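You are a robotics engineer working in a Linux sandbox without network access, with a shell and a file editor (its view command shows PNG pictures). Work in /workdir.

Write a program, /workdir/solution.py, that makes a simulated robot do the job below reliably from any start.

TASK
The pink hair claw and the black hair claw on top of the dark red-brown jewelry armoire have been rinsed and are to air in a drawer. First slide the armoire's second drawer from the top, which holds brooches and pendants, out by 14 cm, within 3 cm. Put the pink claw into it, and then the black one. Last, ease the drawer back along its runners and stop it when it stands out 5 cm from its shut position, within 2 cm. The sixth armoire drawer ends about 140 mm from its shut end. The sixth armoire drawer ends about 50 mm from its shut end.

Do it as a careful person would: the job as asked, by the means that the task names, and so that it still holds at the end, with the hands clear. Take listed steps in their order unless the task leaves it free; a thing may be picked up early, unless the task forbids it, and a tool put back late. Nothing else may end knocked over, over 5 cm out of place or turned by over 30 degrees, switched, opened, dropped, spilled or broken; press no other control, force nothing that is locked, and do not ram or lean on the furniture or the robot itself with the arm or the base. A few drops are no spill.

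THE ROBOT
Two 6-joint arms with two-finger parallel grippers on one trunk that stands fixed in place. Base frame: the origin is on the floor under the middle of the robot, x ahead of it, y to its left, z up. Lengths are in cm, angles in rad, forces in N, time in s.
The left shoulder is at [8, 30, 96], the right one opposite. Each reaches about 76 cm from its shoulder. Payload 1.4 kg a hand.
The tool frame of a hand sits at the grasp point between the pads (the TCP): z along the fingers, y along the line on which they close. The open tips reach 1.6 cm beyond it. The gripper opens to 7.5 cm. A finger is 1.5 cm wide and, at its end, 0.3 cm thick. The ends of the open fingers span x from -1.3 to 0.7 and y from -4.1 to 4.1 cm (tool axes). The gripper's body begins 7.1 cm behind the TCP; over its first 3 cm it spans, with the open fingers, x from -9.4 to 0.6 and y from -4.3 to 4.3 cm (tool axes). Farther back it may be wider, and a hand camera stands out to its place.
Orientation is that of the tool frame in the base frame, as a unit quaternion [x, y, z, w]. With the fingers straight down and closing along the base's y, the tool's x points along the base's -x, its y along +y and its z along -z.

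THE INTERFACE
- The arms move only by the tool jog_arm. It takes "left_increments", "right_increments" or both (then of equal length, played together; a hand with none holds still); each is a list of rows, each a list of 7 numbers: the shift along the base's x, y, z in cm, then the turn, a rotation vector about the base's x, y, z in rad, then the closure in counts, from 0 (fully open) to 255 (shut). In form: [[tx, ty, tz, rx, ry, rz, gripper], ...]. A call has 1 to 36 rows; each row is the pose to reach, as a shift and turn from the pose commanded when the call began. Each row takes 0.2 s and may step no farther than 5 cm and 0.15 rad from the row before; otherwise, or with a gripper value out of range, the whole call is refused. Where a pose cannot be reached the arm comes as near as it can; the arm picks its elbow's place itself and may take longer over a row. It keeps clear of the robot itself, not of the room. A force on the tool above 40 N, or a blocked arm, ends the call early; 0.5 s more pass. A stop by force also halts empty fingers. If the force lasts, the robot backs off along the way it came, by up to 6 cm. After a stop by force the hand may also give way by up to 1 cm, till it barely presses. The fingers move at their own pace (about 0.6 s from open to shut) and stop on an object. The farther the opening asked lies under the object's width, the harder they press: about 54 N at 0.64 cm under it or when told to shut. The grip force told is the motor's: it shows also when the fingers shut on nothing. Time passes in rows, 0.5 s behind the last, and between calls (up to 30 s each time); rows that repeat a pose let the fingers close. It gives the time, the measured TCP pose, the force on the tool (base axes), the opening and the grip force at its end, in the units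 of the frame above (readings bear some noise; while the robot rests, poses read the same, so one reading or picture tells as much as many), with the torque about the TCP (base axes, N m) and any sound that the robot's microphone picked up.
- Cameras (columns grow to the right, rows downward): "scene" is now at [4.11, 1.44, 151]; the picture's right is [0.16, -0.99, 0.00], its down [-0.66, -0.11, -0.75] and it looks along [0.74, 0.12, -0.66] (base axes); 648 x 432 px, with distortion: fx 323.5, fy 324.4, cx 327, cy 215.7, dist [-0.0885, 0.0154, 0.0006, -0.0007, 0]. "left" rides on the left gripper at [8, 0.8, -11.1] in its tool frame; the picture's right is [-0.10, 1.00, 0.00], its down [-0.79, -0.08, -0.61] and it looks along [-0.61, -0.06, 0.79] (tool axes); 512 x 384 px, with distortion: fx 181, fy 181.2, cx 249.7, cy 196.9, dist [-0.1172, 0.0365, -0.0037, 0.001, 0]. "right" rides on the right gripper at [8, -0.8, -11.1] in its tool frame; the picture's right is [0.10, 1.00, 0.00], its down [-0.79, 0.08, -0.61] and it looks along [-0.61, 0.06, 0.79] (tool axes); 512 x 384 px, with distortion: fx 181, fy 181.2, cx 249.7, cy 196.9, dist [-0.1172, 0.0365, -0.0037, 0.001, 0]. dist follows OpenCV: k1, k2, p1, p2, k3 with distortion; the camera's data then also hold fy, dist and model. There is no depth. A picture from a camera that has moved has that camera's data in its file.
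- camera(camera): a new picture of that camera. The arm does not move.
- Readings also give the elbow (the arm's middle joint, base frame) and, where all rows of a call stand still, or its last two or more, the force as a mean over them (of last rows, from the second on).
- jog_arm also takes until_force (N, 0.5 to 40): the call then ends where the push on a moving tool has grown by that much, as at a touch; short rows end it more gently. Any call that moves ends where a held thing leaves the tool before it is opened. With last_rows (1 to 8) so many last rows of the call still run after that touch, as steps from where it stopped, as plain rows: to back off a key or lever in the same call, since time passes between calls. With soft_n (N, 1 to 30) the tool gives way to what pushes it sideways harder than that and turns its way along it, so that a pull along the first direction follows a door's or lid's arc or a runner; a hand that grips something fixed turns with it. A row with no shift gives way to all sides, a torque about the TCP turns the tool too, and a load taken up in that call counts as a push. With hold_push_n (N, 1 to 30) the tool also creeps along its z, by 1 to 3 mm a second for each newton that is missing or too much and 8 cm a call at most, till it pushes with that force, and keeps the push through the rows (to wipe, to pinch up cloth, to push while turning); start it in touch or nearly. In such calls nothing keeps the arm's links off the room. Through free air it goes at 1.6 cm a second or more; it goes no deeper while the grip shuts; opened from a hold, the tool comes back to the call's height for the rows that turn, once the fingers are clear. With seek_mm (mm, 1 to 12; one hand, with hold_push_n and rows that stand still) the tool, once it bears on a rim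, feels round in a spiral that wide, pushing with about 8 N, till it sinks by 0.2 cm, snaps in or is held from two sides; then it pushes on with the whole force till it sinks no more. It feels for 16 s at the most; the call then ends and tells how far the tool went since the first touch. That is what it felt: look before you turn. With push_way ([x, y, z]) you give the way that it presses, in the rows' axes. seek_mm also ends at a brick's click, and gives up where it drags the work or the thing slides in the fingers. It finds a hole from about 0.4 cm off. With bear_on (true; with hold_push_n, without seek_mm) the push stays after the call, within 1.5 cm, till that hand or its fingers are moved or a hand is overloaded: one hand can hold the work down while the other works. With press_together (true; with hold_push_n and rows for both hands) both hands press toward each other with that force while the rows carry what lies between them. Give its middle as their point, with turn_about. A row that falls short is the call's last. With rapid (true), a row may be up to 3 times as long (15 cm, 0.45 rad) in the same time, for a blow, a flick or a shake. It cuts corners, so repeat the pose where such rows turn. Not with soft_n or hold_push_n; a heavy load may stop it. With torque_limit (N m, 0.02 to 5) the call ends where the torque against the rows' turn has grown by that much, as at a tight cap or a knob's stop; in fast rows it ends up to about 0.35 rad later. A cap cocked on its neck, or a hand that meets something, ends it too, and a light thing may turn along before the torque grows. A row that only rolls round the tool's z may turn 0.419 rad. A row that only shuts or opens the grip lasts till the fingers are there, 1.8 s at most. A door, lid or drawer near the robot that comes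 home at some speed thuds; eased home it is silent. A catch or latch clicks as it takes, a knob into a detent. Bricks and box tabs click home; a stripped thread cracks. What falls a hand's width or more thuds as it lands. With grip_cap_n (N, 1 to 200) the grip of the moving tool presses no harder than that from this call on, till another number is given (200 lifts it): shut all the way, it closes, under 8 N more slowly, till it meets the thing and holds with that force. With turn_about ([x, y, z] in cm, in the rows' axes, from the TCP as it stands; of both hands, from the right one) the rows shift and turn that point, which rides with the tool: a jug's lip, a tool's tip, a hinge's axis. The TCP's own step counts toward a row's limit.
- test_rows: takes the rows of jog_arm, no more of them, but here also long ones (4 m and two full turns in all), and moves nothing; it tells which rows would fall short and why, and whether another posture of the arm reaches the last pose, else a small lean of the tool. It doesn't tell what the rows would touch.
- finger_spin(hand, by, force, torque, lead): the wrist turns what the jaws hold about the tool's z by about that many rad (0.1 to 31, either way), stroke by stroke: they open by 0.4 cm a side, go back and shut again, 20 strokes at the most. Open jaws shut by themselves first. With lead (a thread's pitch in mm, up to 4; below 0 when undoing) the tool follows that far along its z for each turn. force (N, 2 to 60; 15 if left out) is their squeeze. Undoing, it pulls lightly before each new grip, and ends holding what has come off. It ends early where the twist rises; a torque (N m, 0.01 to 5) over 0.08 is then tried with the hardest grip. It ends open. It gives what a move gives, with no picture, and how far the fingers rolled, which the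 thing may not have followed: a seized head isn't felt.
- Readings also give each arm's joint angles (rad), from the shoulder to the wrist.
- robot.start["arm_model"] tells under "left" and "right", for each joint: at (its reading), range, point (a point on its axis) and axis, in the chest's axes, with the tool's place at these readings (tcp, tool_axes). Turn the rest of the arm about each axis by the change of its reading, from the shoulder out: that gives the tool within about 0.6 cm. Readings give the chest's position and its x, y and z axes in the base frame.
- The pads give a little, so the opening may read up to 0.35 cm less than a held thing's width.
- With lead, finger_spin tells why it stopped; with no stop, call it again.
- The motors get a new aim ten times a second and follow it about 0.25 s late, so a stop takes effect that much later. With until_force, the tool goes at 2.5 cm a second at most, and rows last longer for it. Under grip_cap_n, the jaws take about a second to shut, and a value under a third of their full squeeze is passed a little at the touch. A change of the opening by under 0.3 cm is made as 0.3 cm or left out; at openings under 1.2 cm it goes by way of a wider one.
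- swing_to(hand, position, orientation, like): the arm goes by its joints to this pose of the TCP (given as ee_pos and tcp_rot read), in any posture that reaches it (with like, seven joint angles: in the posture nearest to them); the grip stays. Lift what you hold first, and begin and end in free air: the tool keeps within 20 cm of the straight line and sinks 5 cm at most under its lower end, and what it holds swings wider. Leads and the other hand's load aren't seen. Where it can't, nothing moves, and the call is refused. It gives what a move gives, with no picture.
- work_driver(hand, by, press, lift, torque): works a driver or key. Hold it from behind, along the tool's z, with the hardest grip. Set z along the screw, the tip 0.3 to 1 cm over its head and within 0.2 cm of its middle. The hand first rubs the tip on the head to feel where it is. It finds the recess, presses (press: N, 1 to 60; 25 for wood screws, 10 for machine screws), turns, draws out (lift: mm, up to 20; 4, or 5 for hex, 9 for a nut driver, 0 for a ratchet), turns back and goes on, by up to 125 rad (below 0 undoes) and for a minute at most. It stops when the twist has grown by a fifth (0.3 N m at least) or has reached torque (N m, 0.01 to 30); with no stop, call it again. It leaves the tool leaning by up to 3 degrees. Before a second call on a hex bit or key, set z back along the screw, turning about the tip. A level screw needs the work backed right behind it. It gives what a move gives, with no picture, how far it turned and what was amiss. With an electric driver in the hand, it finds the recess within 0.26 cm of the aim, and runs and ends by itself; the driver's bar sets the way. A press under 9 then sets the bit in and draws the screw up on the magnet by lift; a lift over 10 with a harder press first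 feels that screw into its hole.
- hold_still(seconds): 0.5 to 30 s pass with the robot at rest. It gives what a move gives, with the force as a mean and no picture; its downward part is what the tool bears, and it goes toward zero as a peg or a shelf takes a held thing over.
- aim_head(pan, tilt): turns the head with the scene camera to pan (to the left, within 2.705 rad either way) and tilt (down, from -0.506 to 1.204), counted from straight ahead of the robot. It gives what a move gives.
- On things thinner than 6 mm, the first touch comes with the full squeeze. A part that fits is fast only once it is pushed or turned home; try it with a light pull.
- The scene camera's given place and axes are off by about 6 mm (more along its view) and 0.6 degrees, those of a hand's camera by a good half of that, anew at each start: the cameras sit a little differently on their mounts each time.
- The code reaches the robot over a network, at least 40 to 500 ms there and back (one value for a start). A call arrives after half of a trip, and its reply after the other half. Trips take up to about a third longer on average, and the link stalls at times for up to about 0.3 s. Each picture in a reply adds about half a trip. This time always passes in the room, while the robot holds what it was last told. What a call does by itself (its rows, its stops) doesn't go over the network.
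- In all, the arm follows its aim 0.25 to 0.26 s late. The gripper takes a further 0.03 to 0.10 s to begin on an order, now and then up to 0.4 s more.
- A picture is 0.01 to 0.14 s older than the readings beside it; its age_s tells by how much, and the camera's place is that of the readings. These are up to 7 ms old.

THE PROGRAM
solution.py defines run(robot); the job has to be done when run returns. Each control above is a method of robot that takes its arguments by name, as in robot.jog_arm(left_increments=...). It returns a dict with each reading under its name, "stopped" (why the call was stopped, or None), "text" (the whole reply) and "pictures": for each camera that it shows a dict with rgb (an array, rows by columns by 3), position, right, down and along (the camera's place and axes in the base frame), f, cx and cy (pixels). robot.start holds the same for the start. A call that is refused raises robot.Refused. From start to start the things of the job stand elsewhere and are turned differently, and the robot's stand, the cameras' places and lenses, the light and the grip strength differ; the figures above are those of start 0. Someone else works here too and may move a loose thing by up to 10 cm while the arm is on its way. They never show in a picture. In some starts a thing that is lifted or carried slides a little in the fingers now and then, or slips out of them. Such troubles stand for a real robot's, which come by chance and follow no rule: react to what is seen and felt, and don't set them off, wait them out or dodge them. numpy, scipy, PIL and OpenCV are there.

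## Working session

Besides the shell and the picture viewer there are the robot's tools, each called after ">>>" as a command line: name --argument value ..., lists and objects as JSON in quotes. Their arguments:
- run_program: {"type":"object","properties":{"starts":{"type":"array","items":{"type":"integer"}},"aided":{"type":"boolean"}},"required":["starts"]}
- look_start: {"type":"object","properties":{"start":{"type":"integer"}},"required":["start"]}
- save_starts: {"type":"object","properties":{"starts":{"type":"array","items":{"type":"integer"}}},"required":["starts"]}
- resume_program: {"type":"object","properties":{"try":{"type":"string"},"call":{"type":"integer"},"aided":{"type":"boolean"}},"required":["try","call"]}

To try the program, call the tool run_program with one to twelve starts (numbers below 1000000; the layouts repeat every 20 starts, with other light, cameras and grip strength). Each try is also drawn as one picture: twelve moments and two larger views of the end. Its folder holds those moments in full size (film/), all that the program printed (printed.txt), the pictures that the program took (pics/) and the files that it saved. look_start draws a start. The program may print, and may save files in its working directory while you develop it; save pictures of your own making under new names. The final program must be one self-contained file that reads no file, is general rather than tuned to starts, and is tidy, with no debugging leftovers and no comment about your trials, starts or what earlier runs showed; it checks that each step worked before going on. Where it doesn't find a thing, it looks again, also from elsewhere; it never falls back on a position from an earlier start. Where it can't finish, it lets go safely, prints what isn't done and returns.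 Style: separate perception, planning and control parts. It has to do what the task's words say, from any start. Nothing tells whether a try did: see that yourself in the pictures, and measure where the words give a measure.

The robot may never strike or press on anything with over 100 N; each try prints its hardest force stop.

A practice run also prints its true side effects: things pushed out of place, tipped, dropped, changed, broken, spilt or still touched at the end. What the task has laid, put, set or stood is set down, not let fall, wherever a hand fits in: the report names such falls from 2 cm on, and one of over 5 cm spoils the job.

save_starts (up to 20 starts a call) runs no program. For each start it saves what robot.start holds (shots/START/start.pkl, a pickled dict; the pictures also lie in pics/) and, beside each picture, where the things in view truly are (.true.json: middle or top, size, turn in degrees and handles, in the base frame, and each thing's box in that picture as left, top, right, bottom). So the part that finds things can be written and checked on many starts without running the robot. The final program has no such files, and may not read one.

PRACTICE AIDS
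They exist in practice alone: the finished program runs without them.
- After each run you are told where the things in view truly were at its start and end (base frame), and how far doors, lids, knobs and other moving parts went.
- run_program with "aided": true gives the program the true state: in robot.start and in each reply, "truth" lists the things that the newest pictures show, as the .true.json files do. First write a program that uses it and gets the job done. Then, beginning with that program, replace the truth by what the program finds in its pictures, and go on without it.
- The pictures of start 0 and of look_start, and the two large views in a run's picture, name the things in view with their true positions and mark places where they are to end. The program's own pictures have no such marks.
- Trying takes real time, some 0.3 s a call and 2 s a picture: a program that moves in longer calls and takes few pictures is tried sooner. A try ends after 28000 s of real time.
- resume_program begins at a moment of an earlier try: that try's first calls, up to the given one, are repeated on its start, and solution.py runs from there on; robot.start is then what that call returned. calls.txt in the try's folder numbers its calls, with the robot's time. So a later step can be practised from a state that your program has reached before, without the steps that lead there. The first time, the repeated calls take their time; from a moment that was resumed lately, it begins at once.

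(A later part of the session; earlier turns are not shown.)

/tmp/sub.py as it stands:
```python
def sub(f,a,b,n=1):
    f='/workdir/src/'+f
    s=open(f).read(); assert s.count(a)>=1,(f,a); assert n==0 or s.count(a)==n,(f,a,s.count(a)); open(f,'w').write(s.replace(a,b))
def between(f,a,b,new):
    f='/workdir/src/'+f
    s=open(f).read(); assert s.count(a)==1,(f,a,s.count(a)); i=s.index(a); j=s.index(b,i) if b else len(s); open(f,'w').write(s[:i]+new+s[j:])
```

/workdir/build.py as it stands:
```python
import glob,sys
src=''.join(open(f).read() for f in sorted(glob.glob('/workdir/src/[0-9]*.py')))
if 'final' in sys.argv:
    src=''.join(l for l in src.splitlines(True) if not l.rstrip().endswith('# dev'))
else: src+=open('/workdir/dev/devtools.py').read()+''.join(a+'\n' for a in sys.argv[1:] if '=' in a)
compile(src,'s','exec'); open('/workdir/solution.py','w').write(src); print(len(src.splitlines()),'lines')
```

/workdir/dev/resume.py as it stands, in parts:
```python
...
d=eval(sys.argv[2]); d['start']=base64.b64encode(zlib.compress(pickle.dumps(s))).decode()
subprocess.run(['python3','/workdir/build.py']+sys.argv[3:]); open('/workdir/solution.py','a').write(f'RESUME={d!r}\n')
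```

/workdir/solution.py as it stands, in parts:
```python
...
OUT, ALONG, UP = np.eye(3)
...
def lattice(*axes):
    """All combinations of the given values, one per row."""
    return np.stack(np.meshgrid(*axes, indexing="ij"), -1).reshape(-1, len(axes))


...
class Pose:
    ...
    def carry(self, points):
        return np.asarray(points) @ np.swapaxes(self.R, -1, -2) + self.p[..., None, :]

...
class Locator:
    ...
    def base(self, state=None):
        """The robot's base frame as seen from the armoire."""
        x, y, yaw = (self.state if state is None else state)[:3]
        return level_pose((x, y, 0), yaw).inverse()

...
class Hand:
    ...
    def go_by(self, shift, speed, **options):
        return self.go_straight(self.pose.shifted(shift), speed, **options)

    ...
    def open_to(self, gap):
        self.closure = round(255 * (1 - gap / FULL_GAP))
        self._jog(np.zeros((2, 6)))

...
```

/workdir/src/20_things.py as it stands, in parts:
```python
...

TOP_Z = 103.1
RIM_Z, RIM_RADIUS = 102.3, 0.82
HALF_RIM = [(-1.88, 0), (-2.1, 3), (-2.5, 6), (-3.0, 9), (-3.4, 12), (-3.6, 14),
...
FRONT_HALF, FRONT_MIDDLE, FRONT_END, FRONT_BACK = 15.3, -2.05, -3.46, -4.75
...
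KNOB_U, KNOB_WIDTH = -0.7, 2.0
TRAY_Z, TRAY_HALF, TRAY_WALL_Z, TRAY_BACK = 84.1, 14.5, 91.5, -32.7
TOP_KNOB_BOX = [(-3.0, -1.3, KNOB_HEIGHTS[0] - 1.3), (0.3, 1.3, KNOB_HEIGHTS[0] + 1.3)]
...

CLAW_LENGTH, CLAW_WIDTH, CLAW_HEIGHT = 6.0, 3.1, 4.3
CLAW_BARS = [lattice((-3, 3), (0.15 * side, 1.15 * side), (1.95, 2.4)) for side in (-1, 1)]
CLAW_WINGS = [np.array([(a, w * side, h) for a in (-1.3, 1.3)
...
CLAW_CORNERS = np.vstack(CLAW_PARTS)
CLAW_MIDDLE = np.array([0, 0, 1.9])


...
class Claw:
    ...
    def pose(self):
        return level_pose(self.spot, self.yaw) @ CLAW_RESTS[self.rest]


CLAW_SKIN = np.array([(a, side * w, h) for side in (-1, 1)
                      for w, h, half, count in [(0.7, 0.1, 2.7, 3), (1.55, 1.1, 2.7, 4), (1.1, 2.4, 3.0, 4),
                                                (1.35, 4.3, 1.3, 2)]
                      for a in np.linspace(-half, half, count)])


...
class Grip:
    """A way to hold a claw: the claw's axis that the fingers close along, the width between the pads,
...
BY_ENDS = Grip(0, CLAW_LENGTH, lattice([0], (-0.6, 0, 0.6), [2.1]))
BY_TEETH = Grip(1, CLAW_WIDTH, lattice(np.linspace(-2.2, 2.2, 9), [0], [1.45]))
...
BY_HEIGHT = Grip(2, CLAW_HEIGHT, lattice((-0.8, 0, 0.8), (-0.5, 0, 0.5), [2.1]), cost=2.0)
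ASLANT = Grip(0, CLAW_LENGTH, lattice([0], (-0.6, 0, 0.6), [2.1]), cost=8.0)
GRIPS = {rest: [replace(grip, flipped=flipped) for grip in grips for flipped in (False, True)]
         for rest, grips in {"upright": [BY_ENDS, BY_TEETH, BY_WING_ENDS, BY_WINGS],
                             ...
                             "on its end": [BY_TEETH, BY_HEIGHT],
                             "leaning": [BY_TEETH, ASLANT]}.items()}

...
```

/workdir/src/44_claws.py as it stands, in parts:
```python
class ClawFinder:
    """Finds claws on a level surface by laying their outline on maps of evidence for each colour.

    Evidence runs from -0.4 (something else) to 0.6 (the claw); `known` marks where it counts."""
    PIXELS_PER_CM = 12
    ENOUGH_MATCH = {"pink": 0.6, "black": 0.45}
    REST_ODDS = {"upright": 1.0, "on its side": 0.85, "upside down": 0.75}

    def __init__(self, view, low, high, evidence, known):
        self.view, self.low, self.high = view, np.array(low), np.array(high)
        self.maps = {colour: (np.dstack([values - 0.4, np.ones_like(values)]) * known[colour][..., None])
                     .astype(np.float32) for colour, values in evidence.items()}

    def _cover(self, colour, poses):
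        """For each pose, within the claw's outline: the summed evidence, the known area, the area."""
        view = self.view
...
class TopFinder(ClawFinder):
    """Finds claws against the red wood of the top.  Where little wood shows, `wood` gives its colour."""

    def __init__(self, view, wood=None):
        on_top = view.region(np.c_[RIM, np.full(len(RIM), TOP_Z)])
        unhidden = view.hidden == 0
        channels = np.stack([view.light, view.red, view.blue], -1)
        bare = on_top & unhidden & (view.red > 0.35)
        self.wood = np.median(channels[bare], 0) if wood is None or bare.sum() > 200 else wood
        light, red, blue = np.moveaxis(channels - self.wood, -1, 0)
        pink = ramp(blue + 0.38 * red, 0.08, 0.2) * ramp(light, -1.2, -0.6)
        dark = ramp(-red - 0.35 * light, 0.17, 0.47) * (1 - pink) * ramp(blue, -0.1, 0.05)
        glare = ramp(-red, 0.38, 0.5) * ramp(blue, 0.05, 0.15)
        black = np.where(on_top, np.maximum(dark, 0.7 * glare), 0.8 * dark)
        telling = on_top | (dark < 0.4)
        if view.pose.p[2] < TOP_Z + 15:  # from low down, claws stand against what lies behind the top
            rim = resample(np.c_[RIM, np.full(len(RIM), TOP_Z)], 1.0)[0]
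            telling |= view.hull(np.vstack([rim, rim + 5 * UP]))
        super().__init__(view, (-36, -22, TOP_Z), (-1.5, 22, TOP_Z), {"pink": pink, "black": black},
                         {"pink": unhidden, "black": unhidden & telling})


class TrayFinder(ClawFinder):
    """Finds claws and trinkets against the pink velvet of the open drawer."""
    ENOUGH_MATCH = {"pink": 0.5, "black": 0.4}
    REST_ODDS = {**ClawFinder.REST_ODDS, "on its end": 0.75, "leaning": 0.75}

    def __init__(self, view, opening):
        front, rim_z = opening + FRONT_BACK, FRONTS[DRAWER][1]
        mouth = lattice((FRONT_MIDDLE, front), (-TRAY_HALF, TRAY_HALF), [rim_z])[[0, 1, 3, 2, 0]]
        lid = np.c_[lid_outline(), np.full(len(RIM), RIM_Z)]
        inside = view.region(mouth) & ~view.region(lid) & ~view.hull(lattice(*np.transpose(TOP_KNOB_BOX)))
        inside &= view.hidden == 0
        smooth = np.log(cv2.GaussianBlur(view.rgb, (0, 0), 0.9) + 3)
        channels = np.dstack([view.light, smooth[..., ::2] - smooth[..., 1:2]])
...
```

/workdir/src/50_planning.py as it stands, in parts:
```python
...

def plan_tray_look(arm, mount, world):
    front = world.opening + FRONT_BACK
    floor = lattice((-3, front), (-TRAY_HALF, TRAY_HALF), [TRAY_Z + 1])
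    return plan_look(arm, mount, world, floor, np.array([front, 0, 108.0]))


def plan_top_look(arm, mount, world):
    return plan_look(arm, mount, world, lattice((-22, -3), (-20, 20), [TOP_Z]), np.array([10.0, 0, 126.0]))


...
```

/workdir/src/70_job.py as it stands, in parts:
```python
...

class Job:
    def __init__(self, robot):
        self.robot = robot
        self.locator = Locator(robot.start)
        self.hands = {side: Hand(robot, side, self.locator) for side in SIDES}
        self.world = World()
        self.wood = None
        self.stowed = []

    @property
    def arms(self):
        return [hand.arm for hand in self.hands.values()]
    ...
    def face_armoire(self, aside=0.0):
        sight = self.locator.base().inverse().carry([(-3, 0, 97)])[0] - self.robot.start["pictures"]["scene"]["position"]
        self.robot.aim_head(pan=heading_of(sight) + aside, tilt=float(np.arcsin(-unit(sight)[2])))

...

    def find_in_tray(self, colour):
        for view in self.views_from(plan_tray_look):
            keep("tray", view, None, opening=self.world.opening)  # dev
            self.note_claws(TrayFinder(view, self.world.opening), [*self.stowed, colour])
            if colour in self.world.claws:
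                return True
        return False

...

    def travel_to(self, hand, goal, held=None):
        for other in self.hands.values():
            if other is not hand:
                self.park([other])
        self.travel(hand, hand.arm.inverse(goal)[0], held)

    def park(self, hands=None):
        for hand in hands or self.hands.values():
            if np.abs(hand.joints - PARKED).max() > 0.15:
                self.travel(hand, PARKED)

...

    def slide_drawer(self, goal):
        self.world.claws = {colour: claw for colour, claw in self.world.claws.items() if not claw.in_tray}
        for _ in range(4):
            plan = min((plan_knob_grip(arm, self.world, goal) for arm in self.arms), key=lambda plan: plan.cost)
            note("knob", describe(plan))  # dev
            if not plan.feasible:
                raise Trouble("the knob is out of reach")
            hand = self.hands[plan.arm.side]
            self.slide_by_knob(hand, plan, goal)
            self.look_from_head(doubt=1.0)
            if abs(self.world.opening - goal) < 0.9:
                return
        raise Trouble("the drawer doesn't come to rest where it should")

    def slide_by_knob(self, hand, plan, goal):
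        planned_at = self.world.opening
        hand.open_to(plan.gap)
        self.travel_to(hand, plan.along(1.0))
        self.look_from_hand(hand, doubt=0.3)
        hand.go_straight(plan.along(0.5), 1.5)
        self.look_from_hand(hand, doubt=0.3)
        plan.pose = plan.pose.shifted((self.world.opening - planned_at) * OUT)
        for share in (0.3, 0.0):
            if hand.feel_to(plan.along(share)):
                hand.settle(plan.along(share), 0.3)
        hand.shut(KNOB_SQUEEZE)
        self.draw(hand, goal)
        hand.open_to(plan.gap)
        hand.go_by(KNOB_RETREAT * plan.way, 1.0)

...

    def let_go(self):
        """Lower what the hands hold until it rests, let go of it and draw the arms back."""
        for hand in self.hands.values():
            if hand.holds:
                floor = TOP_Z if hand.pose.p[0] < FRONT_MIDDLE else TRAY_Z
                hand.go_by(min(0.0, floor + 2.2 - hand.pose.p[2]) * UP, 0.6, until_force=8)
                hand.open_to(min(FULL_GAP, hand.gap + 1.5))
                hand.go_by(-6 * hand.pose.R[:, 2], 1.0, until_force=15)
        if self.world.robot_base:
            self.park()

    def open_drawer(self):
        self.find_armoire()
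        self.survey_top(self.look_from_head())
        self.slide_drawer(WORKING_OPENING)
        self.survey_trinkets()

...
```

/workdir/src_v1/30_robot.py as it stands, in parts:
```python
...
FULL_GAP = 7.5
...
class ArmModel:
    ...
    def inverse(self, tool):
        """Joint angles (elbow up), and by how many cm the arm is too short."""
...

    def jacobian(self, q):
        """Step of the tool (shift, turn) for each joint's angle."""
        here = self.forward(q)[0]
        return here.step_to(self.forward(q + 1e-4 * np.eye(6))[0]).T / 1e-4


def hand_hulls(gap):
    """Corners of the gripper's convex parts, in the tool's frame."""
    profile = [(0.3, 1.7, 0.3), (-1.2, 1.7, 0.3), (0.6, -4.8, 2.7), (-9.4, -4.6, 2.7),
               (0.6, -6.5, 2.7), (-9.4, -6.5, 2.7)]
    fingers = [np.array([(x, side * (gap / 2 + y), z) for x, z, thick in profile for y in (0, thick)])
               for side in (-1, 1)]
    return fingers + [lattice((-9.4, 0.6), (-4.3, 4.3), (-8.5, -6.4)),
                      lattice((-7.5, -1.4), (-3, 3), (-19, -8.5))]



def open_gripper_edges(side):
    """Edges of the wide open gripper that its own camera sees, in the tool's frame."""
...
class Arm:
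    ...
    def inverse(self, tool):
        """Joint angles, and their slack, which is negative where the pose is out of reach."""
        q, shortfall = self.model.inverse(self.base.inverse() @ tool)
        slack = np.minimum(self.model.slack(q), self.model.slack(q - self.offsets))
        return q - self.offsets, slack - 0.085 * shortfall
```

```bash
cd /workdir; cp -r src src_v2; cd dev; cat sub.py; python3 - <<'E'
from sub import *
sub('44_claws.py','''    ENOUGH_MATCH = {"pink": 0.6, "black": 0.45}
    REST_ODDS = {"upright": 1.0, "on its side": 0.85, "upside down": 0.75}
''','''    ENOUGH_MATCH = {}
    REST_ODDS = {}
''')
sub('44_claws.py','''Where little wood shows, `wood` gives its colour."""
''','''Where little wood shows, `wood` gives its colour."""
    ENOUGH_MATCH = {"pink": 0.6, "black": 0.45}
    REST_ODDS = {"upright": 1.0, "on its side": 0.7, "upside down": 0.6}
''')
sub('44_claws.py','''    ENOUGH_MATCH = {"pink": 0.5, "black": 0.4}
    REST_ODDS = {**ClawFinder.REST_ODDS, "on its end": 0.75, "leaning": 0.75}
''','''    ENOUGH_MATCH = {"pink": 0.2, "black": 0.25}
    REST_ODDS = {"upright": 1.0, "on its side": 0.85, "upside down": 0.75, "on its end": 0.75, "leaning": 0.75}
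''')
sub('44_claws.py','''    Evidence runs from -0.4 (something else) to 0.6 (the claw); `known` marks where it counts."""''',
'''    Evidence runs from 0 (something else) to 1 (the claw); `known` marks where it counts.
    Each kind of surface sets the match that is enough, and the odds of the ways a claw may rest."""''')
sub('20_things.py','''ASLANT = Grip(0, CLAW_LENGTH, lattice([0], (-0.6, 0, 0.6), [2.1]), cost=8.0)
''','')
sub('20_things.py','[BY_TEETH, ASLANT]','[BY_TEETH, replace(BY_ENDS, cost=8.0)]')
sub('20_things.py','''TOP_Z = 103.1
''','''# The armoire: its top with the rounded rim, its drawers' fronts and knobs (from the top down),
# the tray of the drawer that is used, and the corner posts.
TOP_Z = 103.1
''')
sub('20_things.py','''CLAW_LENGTH, CLAW_WIDTH, CLAW_HEIGHT = 6.0, 3.1, 4.3
''','''# A claw, standing on its teeth with its wings up; the axes are its length, its width and its height.
CLAW_LENGTH, CLAW_WIDTH, CLAW_HEIGHT = 6.0, 3.1, 4.3
''')
skin='''CLAW_SKIN = np.array([(a, side * w, h) for side in (-1, 1)
                      for w, h, half, count in [(0.7, 0.1, 2.7, 3), (1.55, 1.1, 2.7, 4), (1.1, 2.4, 3.0, 4),
                                                (1.35, 4.3, 1.3, 2)]
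                      for a in np.linspace(-half, half, count)])
'''
sub('20_things.py',skin+'\n\n','')
sub('20_things.py','CLAW_MIDDLE = np.array([0, 0, 1.9])\n',skin+'CLAW_MIDDLE = np.array([0, 0, 1.9])\n')
sub('30_robot.py','(-19, -8.5))]\n\n\n\n','(-19, -8.5))]\n\n\n')
sub('70_job.py','''        sight = self.locator.base().inverse().carry([(-3, 0, 97)])[0] - self.robot.start["pictures"]["scene"]["position"]
''','''        eye = self.robot.start["pictures"]["scene"]["position"]
        sight = self.locator.base().inverse().carry([(-3, 0, 97)])[0] - eye
''')
between('70_job.py','    def let_go(self):','    def open_drawer','''    def let_go(self):
        """Lower a claw that is still held until it rests, open the fingers and draw the arms back."""
        for hand in self.hands.values():
            if hand.holds:
                u, _, z = hand.pose.p
                if u < self.world.opening + FRONT_BACK:
                    floor = TOP_Z if u < FRONT_MIDDLE else TRAY_Z
                    hand.go_by(min(0.0, floor + 2.2 - z) * UP, 0.6, until_force=14)
                hand.open_to(min(FULL_GAP, hand.gap + 1.5))
                hand.go_by(-6 * hand.pose.R[:, 2], 1.0, until_force=14)
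        if self.world.robot_base:
            self.park()

''')
sub('70_job.py','''class Job:
''','''class Job:
    """The steps of the job; each looks, plans, moves and checks the outcome."""

''')
sub('70_job.py','''    def slide_drawer(self, goal):
''','''    def slide_drawer(self, goal):
        """Bring the drawer to an opening, and check from the head that it stays there."""
''')
sub('70_job.py','''    def slide_by_knob(self, hand, plan, goal):
''','''    def slide_by_knob(self, hand, plan, goal):
        """Take the knob, slide the drawer, let go and back off."""
''')
sub('70_job.py','''    def travel_to(self, hand, goal, held=None):
''','''    def travel_to(self, hand, goal, held=None):
        """Move a hand to a pose, with the other arm parked out of its way."""
''')
sub('70_job.py','''    def find_in_tray(self, colour):
''','''    def find_in_tray(self, colour):
        """Look into the drawer for a claw that the world lacks.  Tells whether it is there."""
''')
sub('50_planning.py','''def plan_tray_look(arm, mount, world):
''','''def plan_tray_look(arm, mount, world):
    """A pose from which the hand's camera overlooks the floor of the open drawer."""
''')
sub('50_planning.py','''def plan_top_look(arm, mount, world):
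''','''def plan_top_look(arm, mount, world):
    """A pose from which the hand's camera overlooks the front part of the top."""
''')
E
cd ..; python3 - <<'E'
s=open('build.py').read()
s=s.replace("src=''.join(open(f).read() for f in sorted(glob.glob('/workdir/src/[0-9]*.py')))","src='\\n\\n\\n'.join(open(f).read().strip('\\n') for f in sorted(glob.glob('/workdir/src/[0-9]*.py')))+'\\n'")
open('build.py','w').write(s)
E
python3 build.py final; awk 'length>120{print FNR": "length}' solution.py; cat > dev/lint.py <<'E'
import ast,re,collections
s=open('/workdir/solution.py').read(); t=ast.parse(s)
words=collections.Counter(re.findall(r'[A-Za-z_]\w*',s))
defs=set()
for n in ast.walk(t):
    if isinstance(n,(ast.FunctionDef,ast.ClassDef)): defs.add(n.name)
    if isinstance(n,ast.Name) and isinstance(n.ctx,ast.Store): defs.add(n.id)
    if isinstance(n,ast.Attribute) and isinstance(n.ctx,ast.Store): defs.add(n.attr)
    if isinstance(n,ast.alias): defs.add(n.asname or n.name)
print('once:',sorted(d for d in defs if words[d]<2))
for f in ast.walk(t):
    if isinstance(f,ast.FunctionDef):
        st={n.id for n in ast.walk(f) if isinstance(n,ast.Name) and isinstance(n.ctx,ast.Store)}|{a.arg for a in f.args.args}
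        ld={n.id for n in ast.walk(f) if isinstance(n,ast.Name) and isinstance(n.ctx,ast.Load)}
        if st-ld-{'_','self'}: print(f.name,st-ld)
import builtins
alld=defs|{a.arg for n in ast.walk(t) if isinstance(n,ast.arguments) for a in n.args+n.kwonlyargs+[x for x in (n.vararg,n.kwarg) if x]}|set(dir(builtins))|{n.name for n in ast.walk(t) if isinstance(n,ast.ExceptHandler)}
print('undefined',{n.id for n in ast.walk(t) if isinstance(n,ast.Name)}-alld)
print('blank4',[s[:m.start()].count('\n') for m in re.finditer(r'\n\n\n\n',s)],'trailing',len(re.findall(r' +\n',s)))
E
python3 dev/lint.py; python3 build.py
```

```text
def sub(f,a,b,n=1):
    f='/workdir/src/'+f
    s=open(f).read(); assert s.count(a)>=1,(f,a); assert n==0 or s.count(a)==n,(f,a,s.count(a)); open(f,'w').write(s.replace(a,b))
def between(f,a,b,new):
    f='/workdir/src/'+f
    s=open(f).read(); assert s.count(a)==1,(f,a,s.count(a)); i=s.index(a); j=s.index(b,i) if b else len(s); open(f,'w').write(s[:i]+new+s[j:])
1722 lines
once: ['TRAY_BACK', '__getitem__', '__matmul__', 'jacobian']
undefined set()
blank4 [] trailing 0
1800 lines
```

```bash
cd /workdir/dev; python3 - <<'E'
from sub import *
sub('20_things.py','TRAY_Z, TRAY_HALF, TRAY_WALL_Z, TRAY_BACK = 84.1, 14.5, 91.5, -32.7','TRAY_Z, TRAY_HALF, TRAY_WALL_Z = 84.1, 14.5, 91.5')
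between('30_robot.py','\n    def jacobian(self, q):','\n\ndef hand_hulls','')
E
cd ..; python3 build.py final; python3 dev/lint.py; grep -n -B6 -A3 "^def hand_hulls" solution.py; python3 build.py
```

```text
1717 lines
once: ['__getitem__', '__matmul__']
undefined set()
blank4 [] trailing 0
385-        """How far the joints are from their limits and the elbow from being straight."""
386-        bend = q[..., 2] - self.ELBOW_BEND
387-        to_limits = np.minimum(q - self.limits[:, 0], self.limits[:, 1] - q).min(-1)
388-        return np.minimum(to_limits, 0.55 * bend * np.abs(bend))
389-
390-
391:def hand_hulls(gap):
392-    """Corners of the gripper's convex parts, in the tool's frame."""
393-    profile = [(0.3, 1.7, 0.3), (-1.2, 1.7, 0.3), (0.6, -4.8, 2.7), (-9.4, -4.6, 2.7),
394-               (0.6, -6.5, 2.7), (-9.4, -6.5, 2.7)]
1795 lines
```

>>> run_program --starts '[13,113,207,342,451,568,679,784]' --aided true

```text
start 13: the program ran to its end; ended at 236 s after 94 calls; force stops 0; side effects: none; picture: runs/021_start13/film.png
truly, at the start (base frame, cm): sixth armoire drawer middle [60.1, -26.8, 86.4], slid to 0.0 (shut 0.0, open 20.0); hair claw middle [47.7, -29.6, 105.2], turned 79.0 degrees; hair claw middle [61.9, -22.0, 105.2], turned 30.0 degrees; scrunchie middle [45.4, 34.6, 73.6]; round hairbrush middle [58.6, 30.7, 79.2], turned -135.0 degrees; witch hazel bottle cap middle [58.6, 37.3, 82.2], turned -105.0 degrees; face wash tube middle [58.3, 23.3, 81.7], turned -105.0 degrees; witch hazel bottle middle [58.6, 37.3, 77.5], turned -105.0 degrees; pink hair claw jaw middle [49.4, -29.9, 104.4], turned to -0.0 degrees (shut 0.0, open 45.0); shower caddy middle [63.1, 29.0, 80.7], turned -93.0 degrees; blue lotion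 bottle pump middle [67.9, 29.2, 86.8], slid to -0.0 (shut 0.0, open 1.2); green bubble bath bottle flip top middle [67.5, 21.8, 83.0], turned to -0.0 degrees (shut 0.0, open 150.0); micellar water bottle cap middle [68.5, 36.2, 83.6], turned -105.0 degrees; lotion bottle middle [67.9, 28.8, 78.3], turned -93.0 degrees; bubble bath bottle middle [67.6, 21.8, 77.5], turned -93.0 degrees; micellar water bottle middle [68.5, 36.2, 78.3], turned -105.0 degrees
truly, at the end (base frame, cm): sixth armoire drawer middle [56.0, -23.3, 86.4], slid to 5.38 (shut 0.0, open 20.0); hair claw middle [52.2, -26.5, 86.2], turned 64.0 degrees; hair claw middle [60.4, -16.7, 86.9], turned -43.0 degrees; scrunchie middle [19.1, -70.4, 104.1]; cologne bottle cap middle [61.1, -47.3, 116.6], turned -127.0 degrees; cologne bottle middle [61.1, -47.3, 110.0], turned -127.0 degrees; brooch middle [48.0, -28.2, 84.5], turned 91.0 degrees; armoire lid middle [64.3, -30.7, 102.2], turned to -0.0 degrees (shut 0.0, open 88.0); back scrubber middle [28.3, -82.7, 114.5], turned -125.0 degrees
truly, parts that move: sixth armoire drawer slides from 0 (shut) to 200 (open) mm: 0 at the start, 0 to 152 on the way, 53.8 at the end; pink hair claw jaw turns from 0 (shut) to 45 (open) degrees: -0 at the start, -0 to -0 on the way, -0 at the end; blue lotion bottle pump slides from 0 (shut) to 12 (open) mm: -0 at the start, -0 to -0 on the way, -0 at the end; green bubble bath bottle flip top turns from 0 (shut) to 150 (open) degrees: -0 at the start, -0 to -0 on the way, -0 at the end; top armoire drawer slides from 0 (shut) to 200 (open) mm: 0 at the start, 0 to 0 on the way, 0 at the end; fifth armoire drawer slides from 0 (shut) to 200 (open) mm: 0 at the start, 0 to 0 on the way, 0 at the end; black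 hair claw jaw turns from 0 (shut) to 45 (open) degrees: -0 at the start, -0 to -0 on the way, -0 at the end; fourth armoire drawer slides from 0 (shut) to 200 (open) mm: 0 at the start, 0 to 0 on the way, 0 at the end
calls 94 wall 458

start 113: the program ran to its end; ended at 288 s after 112 calls; force stops 0; side effects: none; picture: runs/021_start113/film.png
truly, at the start (base frame, cm): sixth armoire drawer middle [60.1, -26.8, 86.4], slid to 0.0 (shut 0.0, open 20.0); hair claw middle [47.7, -29.6, 105.2], turned 79.0 degrees; hair claw middle [61.9, -22.0, 105.2], turned 30.0 degrees; scrunchie middle [45.4, 34.6, 73.6]; round hairbrush middle [58.6, 30.7, 79.2], turned -135.0 degrees; witch hazel bottle cap middle [58.6, 37.3, 82.2], turned -105.0 degrees; face wash tube middle [58.3, 23.3, 81.7], turned -105.0 degrees; witch hazel bottle middle [58.6, 37.3, 77.5], turned -105.0 degrees; pink hair claw jaw middle [49.4, -29.9, 104.4], turned to -0.0 degrees (shut 0.0, open 45.0); shower caddy middle [63.1, 29.0, 80.7], turned -93.0 degrees; blue lotion bottle pump middle [67.9, 29.2, 86.8], slid to -0.0 (shut 0.0, open 1.2); green bubble bath bottle flip top middle [67.5, 21.8, 83.0], turned to -0.0 degrees (shut 0.0, open 150.0); micellar water bottle cap middle [68.5, 36.2, 83.6], turned -105.0 degrees; lotion bottle middle [67.9, 28.8, 78.3], turned -93.0 degrees; bubble bath bottle middle [67.6, 21.8, 77.5], turned -93.0 degrees; micellar water bottle middle [68.5, 36.2, 78.3], turned -105.0 degrees
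truly, at the end (base frame, cm): sixth armoire drawer middle [56.3, -23.5, 86.4], slid to 5.07 (shut 0.0, open 20.0); hair claw middle [55.2, -18.3, 86.2], turned 129.0 degrees; hair claw middle [52.4, -26.1, 86.2], turned -38.0 degrees; scrunchie middle [19.1, -70.4, 104.1]; cologne bottle cap middle [61.1, -47.3, 116.6], turned -127.0 degrees; cologne bottle middle [61.1, -47.3, 110.0], turned -127.0 degrees; brooch middle [47.7, -28.1, 84.5], turned 75.0 degrees; black hair claw jaw middle [51.4, -27.4, 85.4], turned to -0.0 degrees (shut 0.0, open 45.0); armoire lid middle [64.3, -30.7, 102.2], turned to -0.0 degrees (shut 0.0, open 88.0); back scrubber middle [28.3, -82.7, 114.5], turned -125.0 degrees
truly, parts that move: sixth armoire drawer slides from 0 (shut) to 200 (open) mm: 0 at the start, 0 to 154.3 on the way, 50.7 at the end; pink hair claw jaw turns from 0 (shut) to 45 (open) degrees: -0 at the start, -0 to 45 on the way, -0 at the end; blue lotion bottle pump slides from 0 (shut) to 12 (open) mm: -0 at the start, -0 to -0 on the way, -0 at the end; green bubble bath bottle flip top turns from 0 (shut) to 150 (open) degrees: -0 at the start, -0 to -0 on the way, -0 at the end; top armoire drawer slides from 0 (shut) to 200 (open) mm: 0 at the start, 0 to 0 on the way, 0 at the end; fifth armoire drawer slides from 0 (shut) to 200 (open) mm: 0 at the start, 0 to 0 on the way, 0 at the end; black hair claw jaw turns from 0 (shut) to 45 (open) degrees: -0 at the start, -0 to -0 on the way, -0 at the end; fourth armoire drawer slides from 0 (shut) to 200 (open) mm: 0 at the start, 0 to 0 on the way, 0 at the end
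calls 112 wall 553

start 207: the program ran to its end; ended at 242 s after 79 calls; force stops 0; side effects: none; picture: runs/021_start207/film.png
truly, at the start (base frame, cm): sixth armoire drawer middle [66.4, 23.5, 86.4], slid to 0.0 (shut 0.0, open 20.0); hair claw middle [60.4, 40.8, 105.2], turned 174.0 degrees; hair claw middle [59.0, 4.1, 105.2], turned 36.0 degrees; deodorant stick cap middle [64.2, -37.9, 82.1], turned -98.0 degrees; face wash tube middle [29.8, 57.7, 81.7], turned -60.0 degrees; deodorant stick middle [64.2, -37.9, 74.7], turned -98.0 degrees; body mist bottle cap middle [64.0, -45.8, 79.9], turned -90.0 degrees; body mist bottle middle [64.0, -45.8, 73.0], turned -90.0 degrees; scrunchie middle [68.3, -36.2, 104.1]; antacid bottle cap middle [65.0, -51.4, 82.1], turned -100.0 degrees; green bubble bath bottle flip top middle [37.3, 63.1, 83.0], turned to -0.0 degrees (shut 0.0, open 150.0); glass dish middle [68.0, -28.3, 68.7], turned -90.0 degrees; scrunchie middle [12.6, 56.5, 73.6]; bubble bath bottle middle [37.4, 63.2, 77.5], turned -48.0 degrees; antacid bottle middle [65.0, -51.4, 74.4], turned -100.0 degrees; pink hair claw jaw middle [60.6, 42.4, 104.4], turned to -0.0 degrees (shut 0.0, open 45.0)
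truly, at the end (base frame, cm): sixth armoire drawer middle [51.0, 22.5, 86.4], slid to 15.51 (shut 0.0, open 20.0); hair claw middle [50.4, 26.4, 86.2], turned -175.0 degrees; sixth armoire drawer tray top [56.5, 23.0, 84.1], turned -86.0 degrees; hair claw middle [49.9, 17.8, 86.2], turned 104.0 degrees; brooch middle [47.4, 31.6, 84.5], turned 141.0 degrees; face wash tube middle [29.8, 57.7, 81.7], turned -60.0 degrees; pink hair claw jaw middle [50.2, 28.1, 85.4], turned to -0.0 degrees (shut 0.0, open 45.0); blue lotion bottle pump middle [32.4, 68.7, 86.8], slid to -0.0 (shut 0.0, open 1.2); round hairbrush middle [24.8, 63.1, 79.2], turned -90.0 degrees; pendant middle [48.0, 22.7, 84.5], turned -161.0 degrees; green bubble bath bottle flip top middle [37.3, 63.1, 83.0], turned to -0.0 degrees (shut 0.0, open 150.0)
truly, parts that move: sixth armoire drawer slides from 0 (shut) to 200 (open) mm: 0 at the start, 0 to 155.2 on the way, 155.1 at the end; green bubble bath bottle flip top turns from 0 (shut) to 150 (open) degrees: -0 at the start, -0 to -0 on the way, -0 at the end; pink hair claw jaw turns from 0 (shut) to 45 (open) degrees: -0 at the start, -0 to -0 on the way, -0 at the end; relief valve lever turns from 0 (shut) to 50 (open) degrees: -0 at the start, -0 to -0 on the way, -0 at the end; blue lotion bottle pump slides from 0 (shut) to 12 (open) mm: -0 at the start, -0 to -0 on the way, -0 at the end; top armoire drawer slides from 0 (shut) to 200 (open) mm: 0 at the start, 0 to 0 on the way, 0 at the end; fifth armoire drawer slides from 0 (shut) to 200 (open) mm: 0 at the start, 0 to 0 on the way, 0 at the end; black hair claw jaw turns from 0 (shut) to 45 (open) degrees: -0 at the start, -0 to -0 on the way, -0 at the end
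Stopped, as there is no free way for the arm. Not done: ease the drawer back.
calls 79 wall 473

start 342: the program ran to its end; ended at 265 s after 91 calls; force stops 0; side effects: none; picture: runs/021_start342/film.png
truly, at the start (base frame, cm): sixth armoire drawer middle [67.2, -5.6, 86.4], slid to 0.0 (shut 0.0, open 20.0); hair claw middle [71.1, 8.5, 105.2], turned -158.0 degrees; hair claw middle [54.8, -4.9, 105.2], turned -104.0 degrees; witch hazel bottle middle [41.0, -50.9, 76.2], turned -128.0 degrees; glass dish middle [31.6, -43.3, 68.7], turned -135.0 degrees; scrunchie middle [26.2, -49.2, 104.1]; deodorant stick middle [22.1, -47.5, 74.7], turned -143.0 degrees; conditioner bottle middle [36.8, -58.0, 76.4], turned -131.0 degrees; face wash tube middle [65.4, 44.5, 81.7], turned -105.0 degrees; scrunchie middle [52.4, 55.8, 73.6]; black hair claw jaw middle [53.2, -4.5, 104.4], turned to -0.0 degrees (shut 0.0, open 45.0); armoire side door middle [60.2, -26.2, 62.3], turned to 0.0 degrees (shut 0.0, open 95.0); body mist bottle cap middle [16.4, -52.9, 79.9], turned -135.0 degrees; foot soak box middle [23.8, -58.2, 75.9], turned -141.0 degrees; round hairbrush middle [65.7, 51.9, 79.2], turned -135.0 degrees; cologne bottle middle [68.2, -26.1, 110.0], turned -127.0 degrees
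truly, at the end (base frame, cm): sixth armoire drawer middle [63.5, -2.4, 86.4], slid to 4.92 (shut 0.0, open 20.0); hair claw middle [55.9, -5.1, 86.9], turned 123.0 degrees; scrunchie middle [26.2, -49.2, 104.1]; scrunchie middle [19.6, -58.2, 103.6]; back scrubber middle [35.4, -61.5, 114.5], turned -125.0 degrees; toothpaste tube middle [29.7, -65.8, 110.2], turned -135.0 degrees; polish remover bottle cap middle [25.1, -70.4, 117.5], turned -135.0 degrees; woven basket middle [29.0, -69.3, 111.6], turned -135.0 degrees; polish remover bottle middle [25.1, -70.4, 110.5], turned -135.0 degrees; body mist bottle cap middle [31.3, -71.6, 117.1], turned -135.0 degrees; body mist bottle middle [31.3, -71.6, 109.8], turned -135.0 degrees; mousse can cap middle [20.5, -75.0, 118.0], turned -135.0 degrees; deodorant stick cap middle [22.1, -47.5, 82.1], turned -143.0 degrees; mousse can middle [20.5, -75.0, 110.8], turned -135.0 degrees; micellar water bottle middle [26.3, -76.5, 110.0], turned -135.0 degrees; deodorant stick middle [22.1, -47.5, 74.7], turned -143.0 degrees
truly, parts that move: sixth armoire drawer slides from 0 (shut) to 200 (open) mm: 0 at the start, 0 to 152.8 on the way, 49.2 at the end; black hair claw jaw turns from 0 (shut) to 45 (open) degrees: -0 at the start, -0 to -0 on the way, -0 at the end; armoire side door turns from 0 (shut) to 95 (open) degrees: 0 at the start, 0 to 0 on the way, 0 at the end; top armoire drawer slides from 0 (shut) to 200 (open) mm: 0 at the start, 0 to 0 on the way, 0 at the end; pink hair claw jaw turns from 0 (shut) to 45 (open) degrees: -0 at the start, -0 to -0 on the way, -0 at the end; fifth armoire drawer slides from 0 (shut) to 200 (open) mm: 0 at the start, 0 to 0 on the way, 0 at the end; armoire lid turns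 from 0 (shut) to 88 (open) degrees: -0 at the start, -0 to -0 on the way, -0 at the end; fourth armoire drawer slides from 0 (shut) to 200 (open) mm: 0 at the start, 0 to 0 on the way, 0 at the end
calls 91 wall 496

start 451: the program ran to its end; ended at 263 s after 91 calls; force stops 0; side effects: none; picture: runs/021_start451/film.png
truly, at the start (base frame, cm): sixth armoire drawer middle [60.1, -26.8, 86.4], slid to 0.0 (shut 0.0, open 20.0); hair claw middle [61.0, -12.9, 105.2], turned 5.0 degrees; hair claw middle [50.6, -22.1, 105.2], turned -138.0 degrees; scrunchie middle [45.4, 34.6, 73.6]; round hairbrush middle [58.6, 30.7, 79.2], turned -135.0 degrees; witch hazel bottle cap middle [58.6, 37.3, 82.2], turned -105.0 degrees; face wash tube middle [58.3, 23.3, 81.7], turned -105.0 degrees; witch hazel bottle middle [58.6, 37.3, 77.5], turned -105.0 degrees; black hair claw jaw middle [49.4, -20.8, 104.4], turned to -0.0 degrees (shut 0.0, open 45.0); shower caddy middle [63.1, 29.0, 80.7], turned -93.0 degrees; blue lotion bottle pump middle [67.9, 29.2, 86.8], slid to -0.0 (shut 0.0, open 1.2); green bubble bath bottle flip top middle [67.5, 21.8, 83.0], turned to -0.0 degrees (shut 0.0, open 150.0); micellar water bottle cap middle [68.5, 36.2, 83.6], turned -105.0 degrees; lotion bottle middle [67.9, 28.8, 78.3], turned -93.0 degrees; bubble bath bottle middle [67.6, 21.8, 77.5], turned -93.0 degrees; micellar water bottle middle [68.5, 36.2, 78.3], turned -105.0 degrees
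truly, at the end (base frame, cm): sixth armoire drawer middle [56.2, -23.4, 86.4], slid to 5.2 (shut 0.0, open 20.0); hair claw middle [54.9, -25.1, 86.2], turned -30.0 degrees; scrunchie middle [19.1, -70.4, 104.1]; cologne bottle cap middle [61.1, -47.3, 116.6], turned -127.0 degrees; cologne bottle middle [61.1, -47.3, 110.0], turned -127.0 degrees; brooch middle [48.1, -28.3, 84.5], turned 91.0 degrees; armoire lid middle [64.3, -30.7, 102.2], turned to -0.0 degrees (shut 0.0, open 88.0); back scrubber middle [28.3, -82.7, 114.5], turned -125.0 degrees
truly, parts that move: sixth armoire drawer slides from 0 (shut) to 200 (open) mm: 0 at the start, 0 to 153.9 on the way, 52 at the end; black hair claw jaw turns from 0 (shut) to 45 (open) degrees: -0 at the start, -0 to -0 on the way, -0 at the end; blue lotion bottle pump slides from 0 (shut) to 12 (open) mm: -0 at the start, -0 to -0 on the way, -0 at the end; green bubble bath bottle flip top turns from 0 (shut) to 150 (open) degrees: -0 at the start, -0 to -0 on the way, -0 at the end; top armoire drawer slides from 0 (shut) to 200 (open) mm: 0 at the start, 0 to 0 on the way, 0 at the end; fifth armoire drawer slides from 0 (shut) to 200 (open) mm: 0 at the start, 0 to 0 on the way, 0 at the end; pink hair claw jaw turns from 0 (shut) to 45 (open) degrees: -0 at the start, -0 to -0 on the way, -0 at the end; fourth armoire drawer slides from 0 (shut) to 200 (open) mm: 0 at the start, 0 to 0 on the way, 0 at the end
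calls 91 wall 497

start 568: the program ran to its end; ended at 237 s after 85 calls; force stops 0; side effects: none; picture: runs/021_start568/film.png
truly, at the start (base frame, cm): sixth armoire drawer middle [60.1, -19.7, 86.4], slid to 0.0 (shut 0.0, open 20.0); hair claw middle [61.3, -9.7, 105.2], turned -33.0 degrees; hair claw middle [44.7, -31.2, 105.2], turned -168.0 degrees; scrunchie middle [45.4, 41.7, 73.6]; face wash tube middle [58.3, 30.3, 81.7], turned -105.0 degrees; round hairbrush middle [58.6, 37.7, 79.2], turned -135.0 degrees; black hair claw jaw middle [44.3, -29.5, 104.4], turned to -0.0 degrees (shut 0.0, open 45.0); witch hazel bottle middle [58.6, 44.3, 77.5], turned -105.0 degrees; shower caddy middle [63.1, 36.1, 80.7], turned -93.0 degrees; green bubble bath bottle flip top middle [67.5, 28.9, 83.0], turned to -0.0 degrees (shut 0.0, open 150.0); glass dish middle [24.5, -57.5, 68.7], turned -135.0 degrees; blue lotion bottle pump middle [67.9, 36.3, 86.8], slid to -0.0 (shut 0.0, open 1.2); bubble bath bottle middle [67.6, 28.8, 77.5], turned -93.0 degrees; lotion bottle middle [67.9, 35.8, 78.3], turned -93.0 degrees; deodorant stick middle [15.1, -61.6, 74.7], turned -143.0 degrees; scrunchie middle [19.1, -63.3, 104.1]
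truly, at the end (base frame, cm): sixth armoire drawer middle [56.1, -16.2, 86.4], slid to 5.32 (shut 0.0, open 20.0); hair claw middle [53.5, -18.0, 86.2], turned -41.0 degrees; scrunchie middle [19.1, -63.3, 104.1]; back scrubber middle [28.3, -75.7, 114.5], turned -125.0 degrees; cologne bottle cap middle [61.1, -40.3, 116.6], turned -127.0 degrees; cologne bottle middle [61.1, -40.3, 110.0], turned -127.0 degrees; toothpaste tube middle [22.6, -79.9, 110.2], turned -135.0 degrees; deodorant stick cap middle [15.1, -61.6, 82.1], turned -143.0 degrees; hot line valve middle [64.0, -54.4, 126.4], turned to 90.0 degrees (shut 0.0, open 90.0); woven basket middle [21.9, -83.4, 111.6], turned -135.0 degrees
truly, parts that move: sixth armoire drawer slides from 0 (shut) to 200 (open) mm: 0 at the start, 0 to 154.5 on the way, 53.2 at the end; black hair claw jaw turns from 0 (shut) to 45 (open) degrees: -0 at the start, -0 to -0 on the way, -0 at the end; green bubble bath bottle flip top turns from 0 (shut) to 150 (open) degrees: -0 at the start, -0 to -0 on the way, -0 at the end; blue lotion bottle pump slides from 0 (shut) to 12 (open) mm: -0 at the start, -0 to -0 on the way, -0 at the end; armoire side door turns from 0 (shut) to 95 (open) degrees: 0 at the start, 0 to 0 on the way, 0 at the end; top armoire drawer slides from 0 (shut) to 200 (open) mm: 0 at the start, 0 to 0 on the way, 0 at the end; fifth armoire drawer slides from 0 (shut) to 200 (open) mm: 0 at the start, 0 to 0 on the way, 0 at the end; armoire lid turns from 0 (shut) to 88 (open) degrees: -0 at the start, -0 to -0 on the way, -0 at the end
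calls 85 wall 478

start 679: the program ran to its end; ended at 292 s after 93 calls; force stops 0; side effects: none; picture: runs/021_start679/film.png
truly, at the start (base frame, cm): sixth armoire drawer middle [67.2, -5.6, 86.4], slid to 0.0 (shut 0.0, open 20.0); hair claw middle [57.7, 0.2, 105.2], turned -136.0 degrees; hair claw middle [51.1, -18.8, 105.2], turned 156.0 degrees; black hair claw jaw middle [51.8, -17.3, 104.4], turned to -0.0 degrees (shut 0.0, open 45.0); witch hazel bottle middle [41.0, -50.9, 76.2], turned -128.0 degrees; deodorant stick cap middle [22.1, -47.5, 82.1], turned -143.0 degrees; glass dish middle [31.6, -43.3, 68.7], turned -135.0 degrees; scrunchie middle [26.2, -49.2, 104.1]; deodorant stick middle [22.1, -47.5, 74.7], turned -143.0 degrees; face wash tube middle [65.4, 44.5, 81.7], turned -105.0 degrees; conditioner bottle middle [36.8, -58.0, 76.4], turned -131.0 degrees; scrunchie middle [52.4, 55.8, 73.6]; armoire side door middle [60.2, -26.2, 62.3], turned to 0.0 degrees (shut 0.0, open 95.0); foot soak box middle [23.8, -58.2, 75.9], turned -141.0 degrees; round hairbrush middle [65.7, 51.9, 79.2], turned -135.0 degrees; cologne bottle middle [68.2, -26.1, 110.0], turned -127.0 degrees
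truly, at the end (base frame, cm): sixth armoire drawer middle [63.3, -2.2, 86.4], slid to 5.16 (shut 0.0, open 20.0); hair claw middle [59.3, -4.7, 86.2], turned -134.0 degrees; hair claw middle [64.5, 2.8, 86.2], turned 140.0 degrees; scrunchie middle [26.2, -49.2, 104.1]; scrunchie middle [19.6, -58.2, 103.6]; back scrubber middle [35.4, -61.5, 114.5], turned -125.0 degrees; toothpaste tube middle [29.7, -65.8, 110.2], turned -135.0 degrees; polish remover bottle cap middle [25.1, -70.4, 117.5], turned -135.0 degrees; woven basket middle [29.0, -69.3, 111.6], turned -135.0 degrees; polish remover bottle middle [25.1, -70.4, 110.5], turned -135.0 degrees; body mist bottle cap middle [31.3, -71.6, 117.1], turned -135.0 degrees; body mist bottle middle [31.3, -71.6, 109.8], turned -135.0 degrees; mousse can cap middle [20.5, -75.0, 118.0], turned -135.0 degrees; deodorant stick cap middle [22.1, -47.5, 82.1], turned -143.0 degrees; mousse can middle [20.5, -75.0, 110.8], turned -135.0 degrees; micellar water bottle middle [26.3, -76.5, 110.0], turned -135.0 degrees
truly, parts that move: sixth armoire drawer slides from 0 (shut) to 200 (open) mm: 0 at the start, 0 to 153.8 on the way, 51.6 at the end; black hair claw jaw turns from 0 (shut) to 45 (open) degrees: -0 at the start, -0 to -0 on the way, -0 at the end; armoire side door turns from 0 (shut) to 95 (open) degrees: 0 at the start, 0 to 0 on the way, 0 at the end; top armoire drawer slides from 0 (shut) to 200 (open) mm: 0 at the start, 0 to 0 on the way, 0 at the end; fifth armoire drawer slides from 0 (shut) to 200 (open) mm: 0 at the start, 0 to 0 on the way, 0 at the end; pink hair claw jaw turns from 0 (shut) to 45 (open) degrees: -0 at the start, -0 to -0 on the way, -0 at the end; fourth armoire drawer slides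 from 0 (shut) to 200 (open) mm: 0 at the start, 0 to 0 on the way, 0 at the end; armoire lid turns from 0 (shut) to 88 (open) degrees: -0 at the start, -0 to -0 on the way, -0 at the end
calls 93 wall 521

start 784: the program ran to its end; ended at 226 s after 91 calls; force stops 0; side effects: none; picture: runs/021_start784/film.png
truly, at the start (base frame, cm): sixth armoire drawer middle [67.2, -33.9, 86.4], slid to 0.0 (shut 0.0, open 20.0); hair claw middle [69.6, -35.9, 105.2], turned 22.0 degrees; hair claw middle [61.6, -34.6, 105.2], turned -119.0 degrees; scrunchie middle [52.4, 27.5, 73.6]; witch hazel bottle cap middle [65.6, 30.2, 82.2], turned -105.0 degrees; round hairbrush middle [65.7, 23.6, 79.2], turned -135.0 degrees; witch hazel bottle middle [65.6, 30.2, 77.5], turned -105.0 degrees; face wash tube middle [65.4, 16.2, 81.7], turned -105.0 degrees; shower caddy middle [70.2, 21.9, 80.7], turned -93.0 degrees; black hair claw jaw middle [60.1, -33.8, 104.4], turned to -0.0 degrees (shut 0.0, open 45.0); blue lotion bottle pump middle [75.0, 22.1, 86.8], slid to -0.0 (shut 0.0, open 1.2); micellar water bottle cap middle [75.6, 29.2, 83.6], turned -105.0 degrees; micellar water bottle middle [75.6, 29.2, 78.3], turned -105.0 degrees; lotion bottle middle [75.0, 21.7, 78.3], turned -93.0 degrees; top armoire drawer middle [68.0, -34.5, 93.9], slid to 0.0 (shut 0.0, open 20.0); green bubble bath bottle flip top middle [74.6, 14.7, 83.0], turned to -0.0 degrees (shut 0.0, open 150.0)
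truly, at the end (base frame, cm): sixth armoire drawer middle [63.4, -30.6, 86.4], slid to 5.0 (shut 0.0, open 20.0); hair claw middle [61.5, -33.7, 86.2], turned -47.0 degrees; hair claw middle [66.6, -27.6, 86.2], turned -139.0 degrees; scrunchie middle [26.2, -77.4, 104.1]
truly, parts that move: sixth armoire drawer slides from 0 (shut) to 200 (open) mm: 0 at the start, 0 to 152.8 on the way, 50 at the end; black hair claw jaw turns from 0 (shut) to 45 (open) degrees: -0 at the start, -0 to -0 on the way, -0 at the end; blue lotion bottle pump slides from 0 (shut) to 12 (open) mm: -0 at the start, -0 to -0 on the way, -0 at the end; top armoire drawer slides from 0 (shut) to 200 (open) mm: 0 at the start, 0 to 0 on the way, 0 at the end; green bubble bath bottle flip top turns from 0 (shut) to 150 (open) degrees: -0 at the start, -0 to -0 on the way, -0 at the end; fifth armoire drawer slides from 0 (shut) to 200 (open) mm: 0 at the start, 0 to 0 on the way, 0 at the end; fourth armoire drawer slides from 0 (shut) to 200 (open) mm: 0 at the start, 0 to 0 on the way, 0 at the end; pink hair claw jaw turns from 0 (shut) to 45 (open) degrees: -0 at the start, -0 to 45 on the way, -0 at the end
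calls 91 wall 450
```

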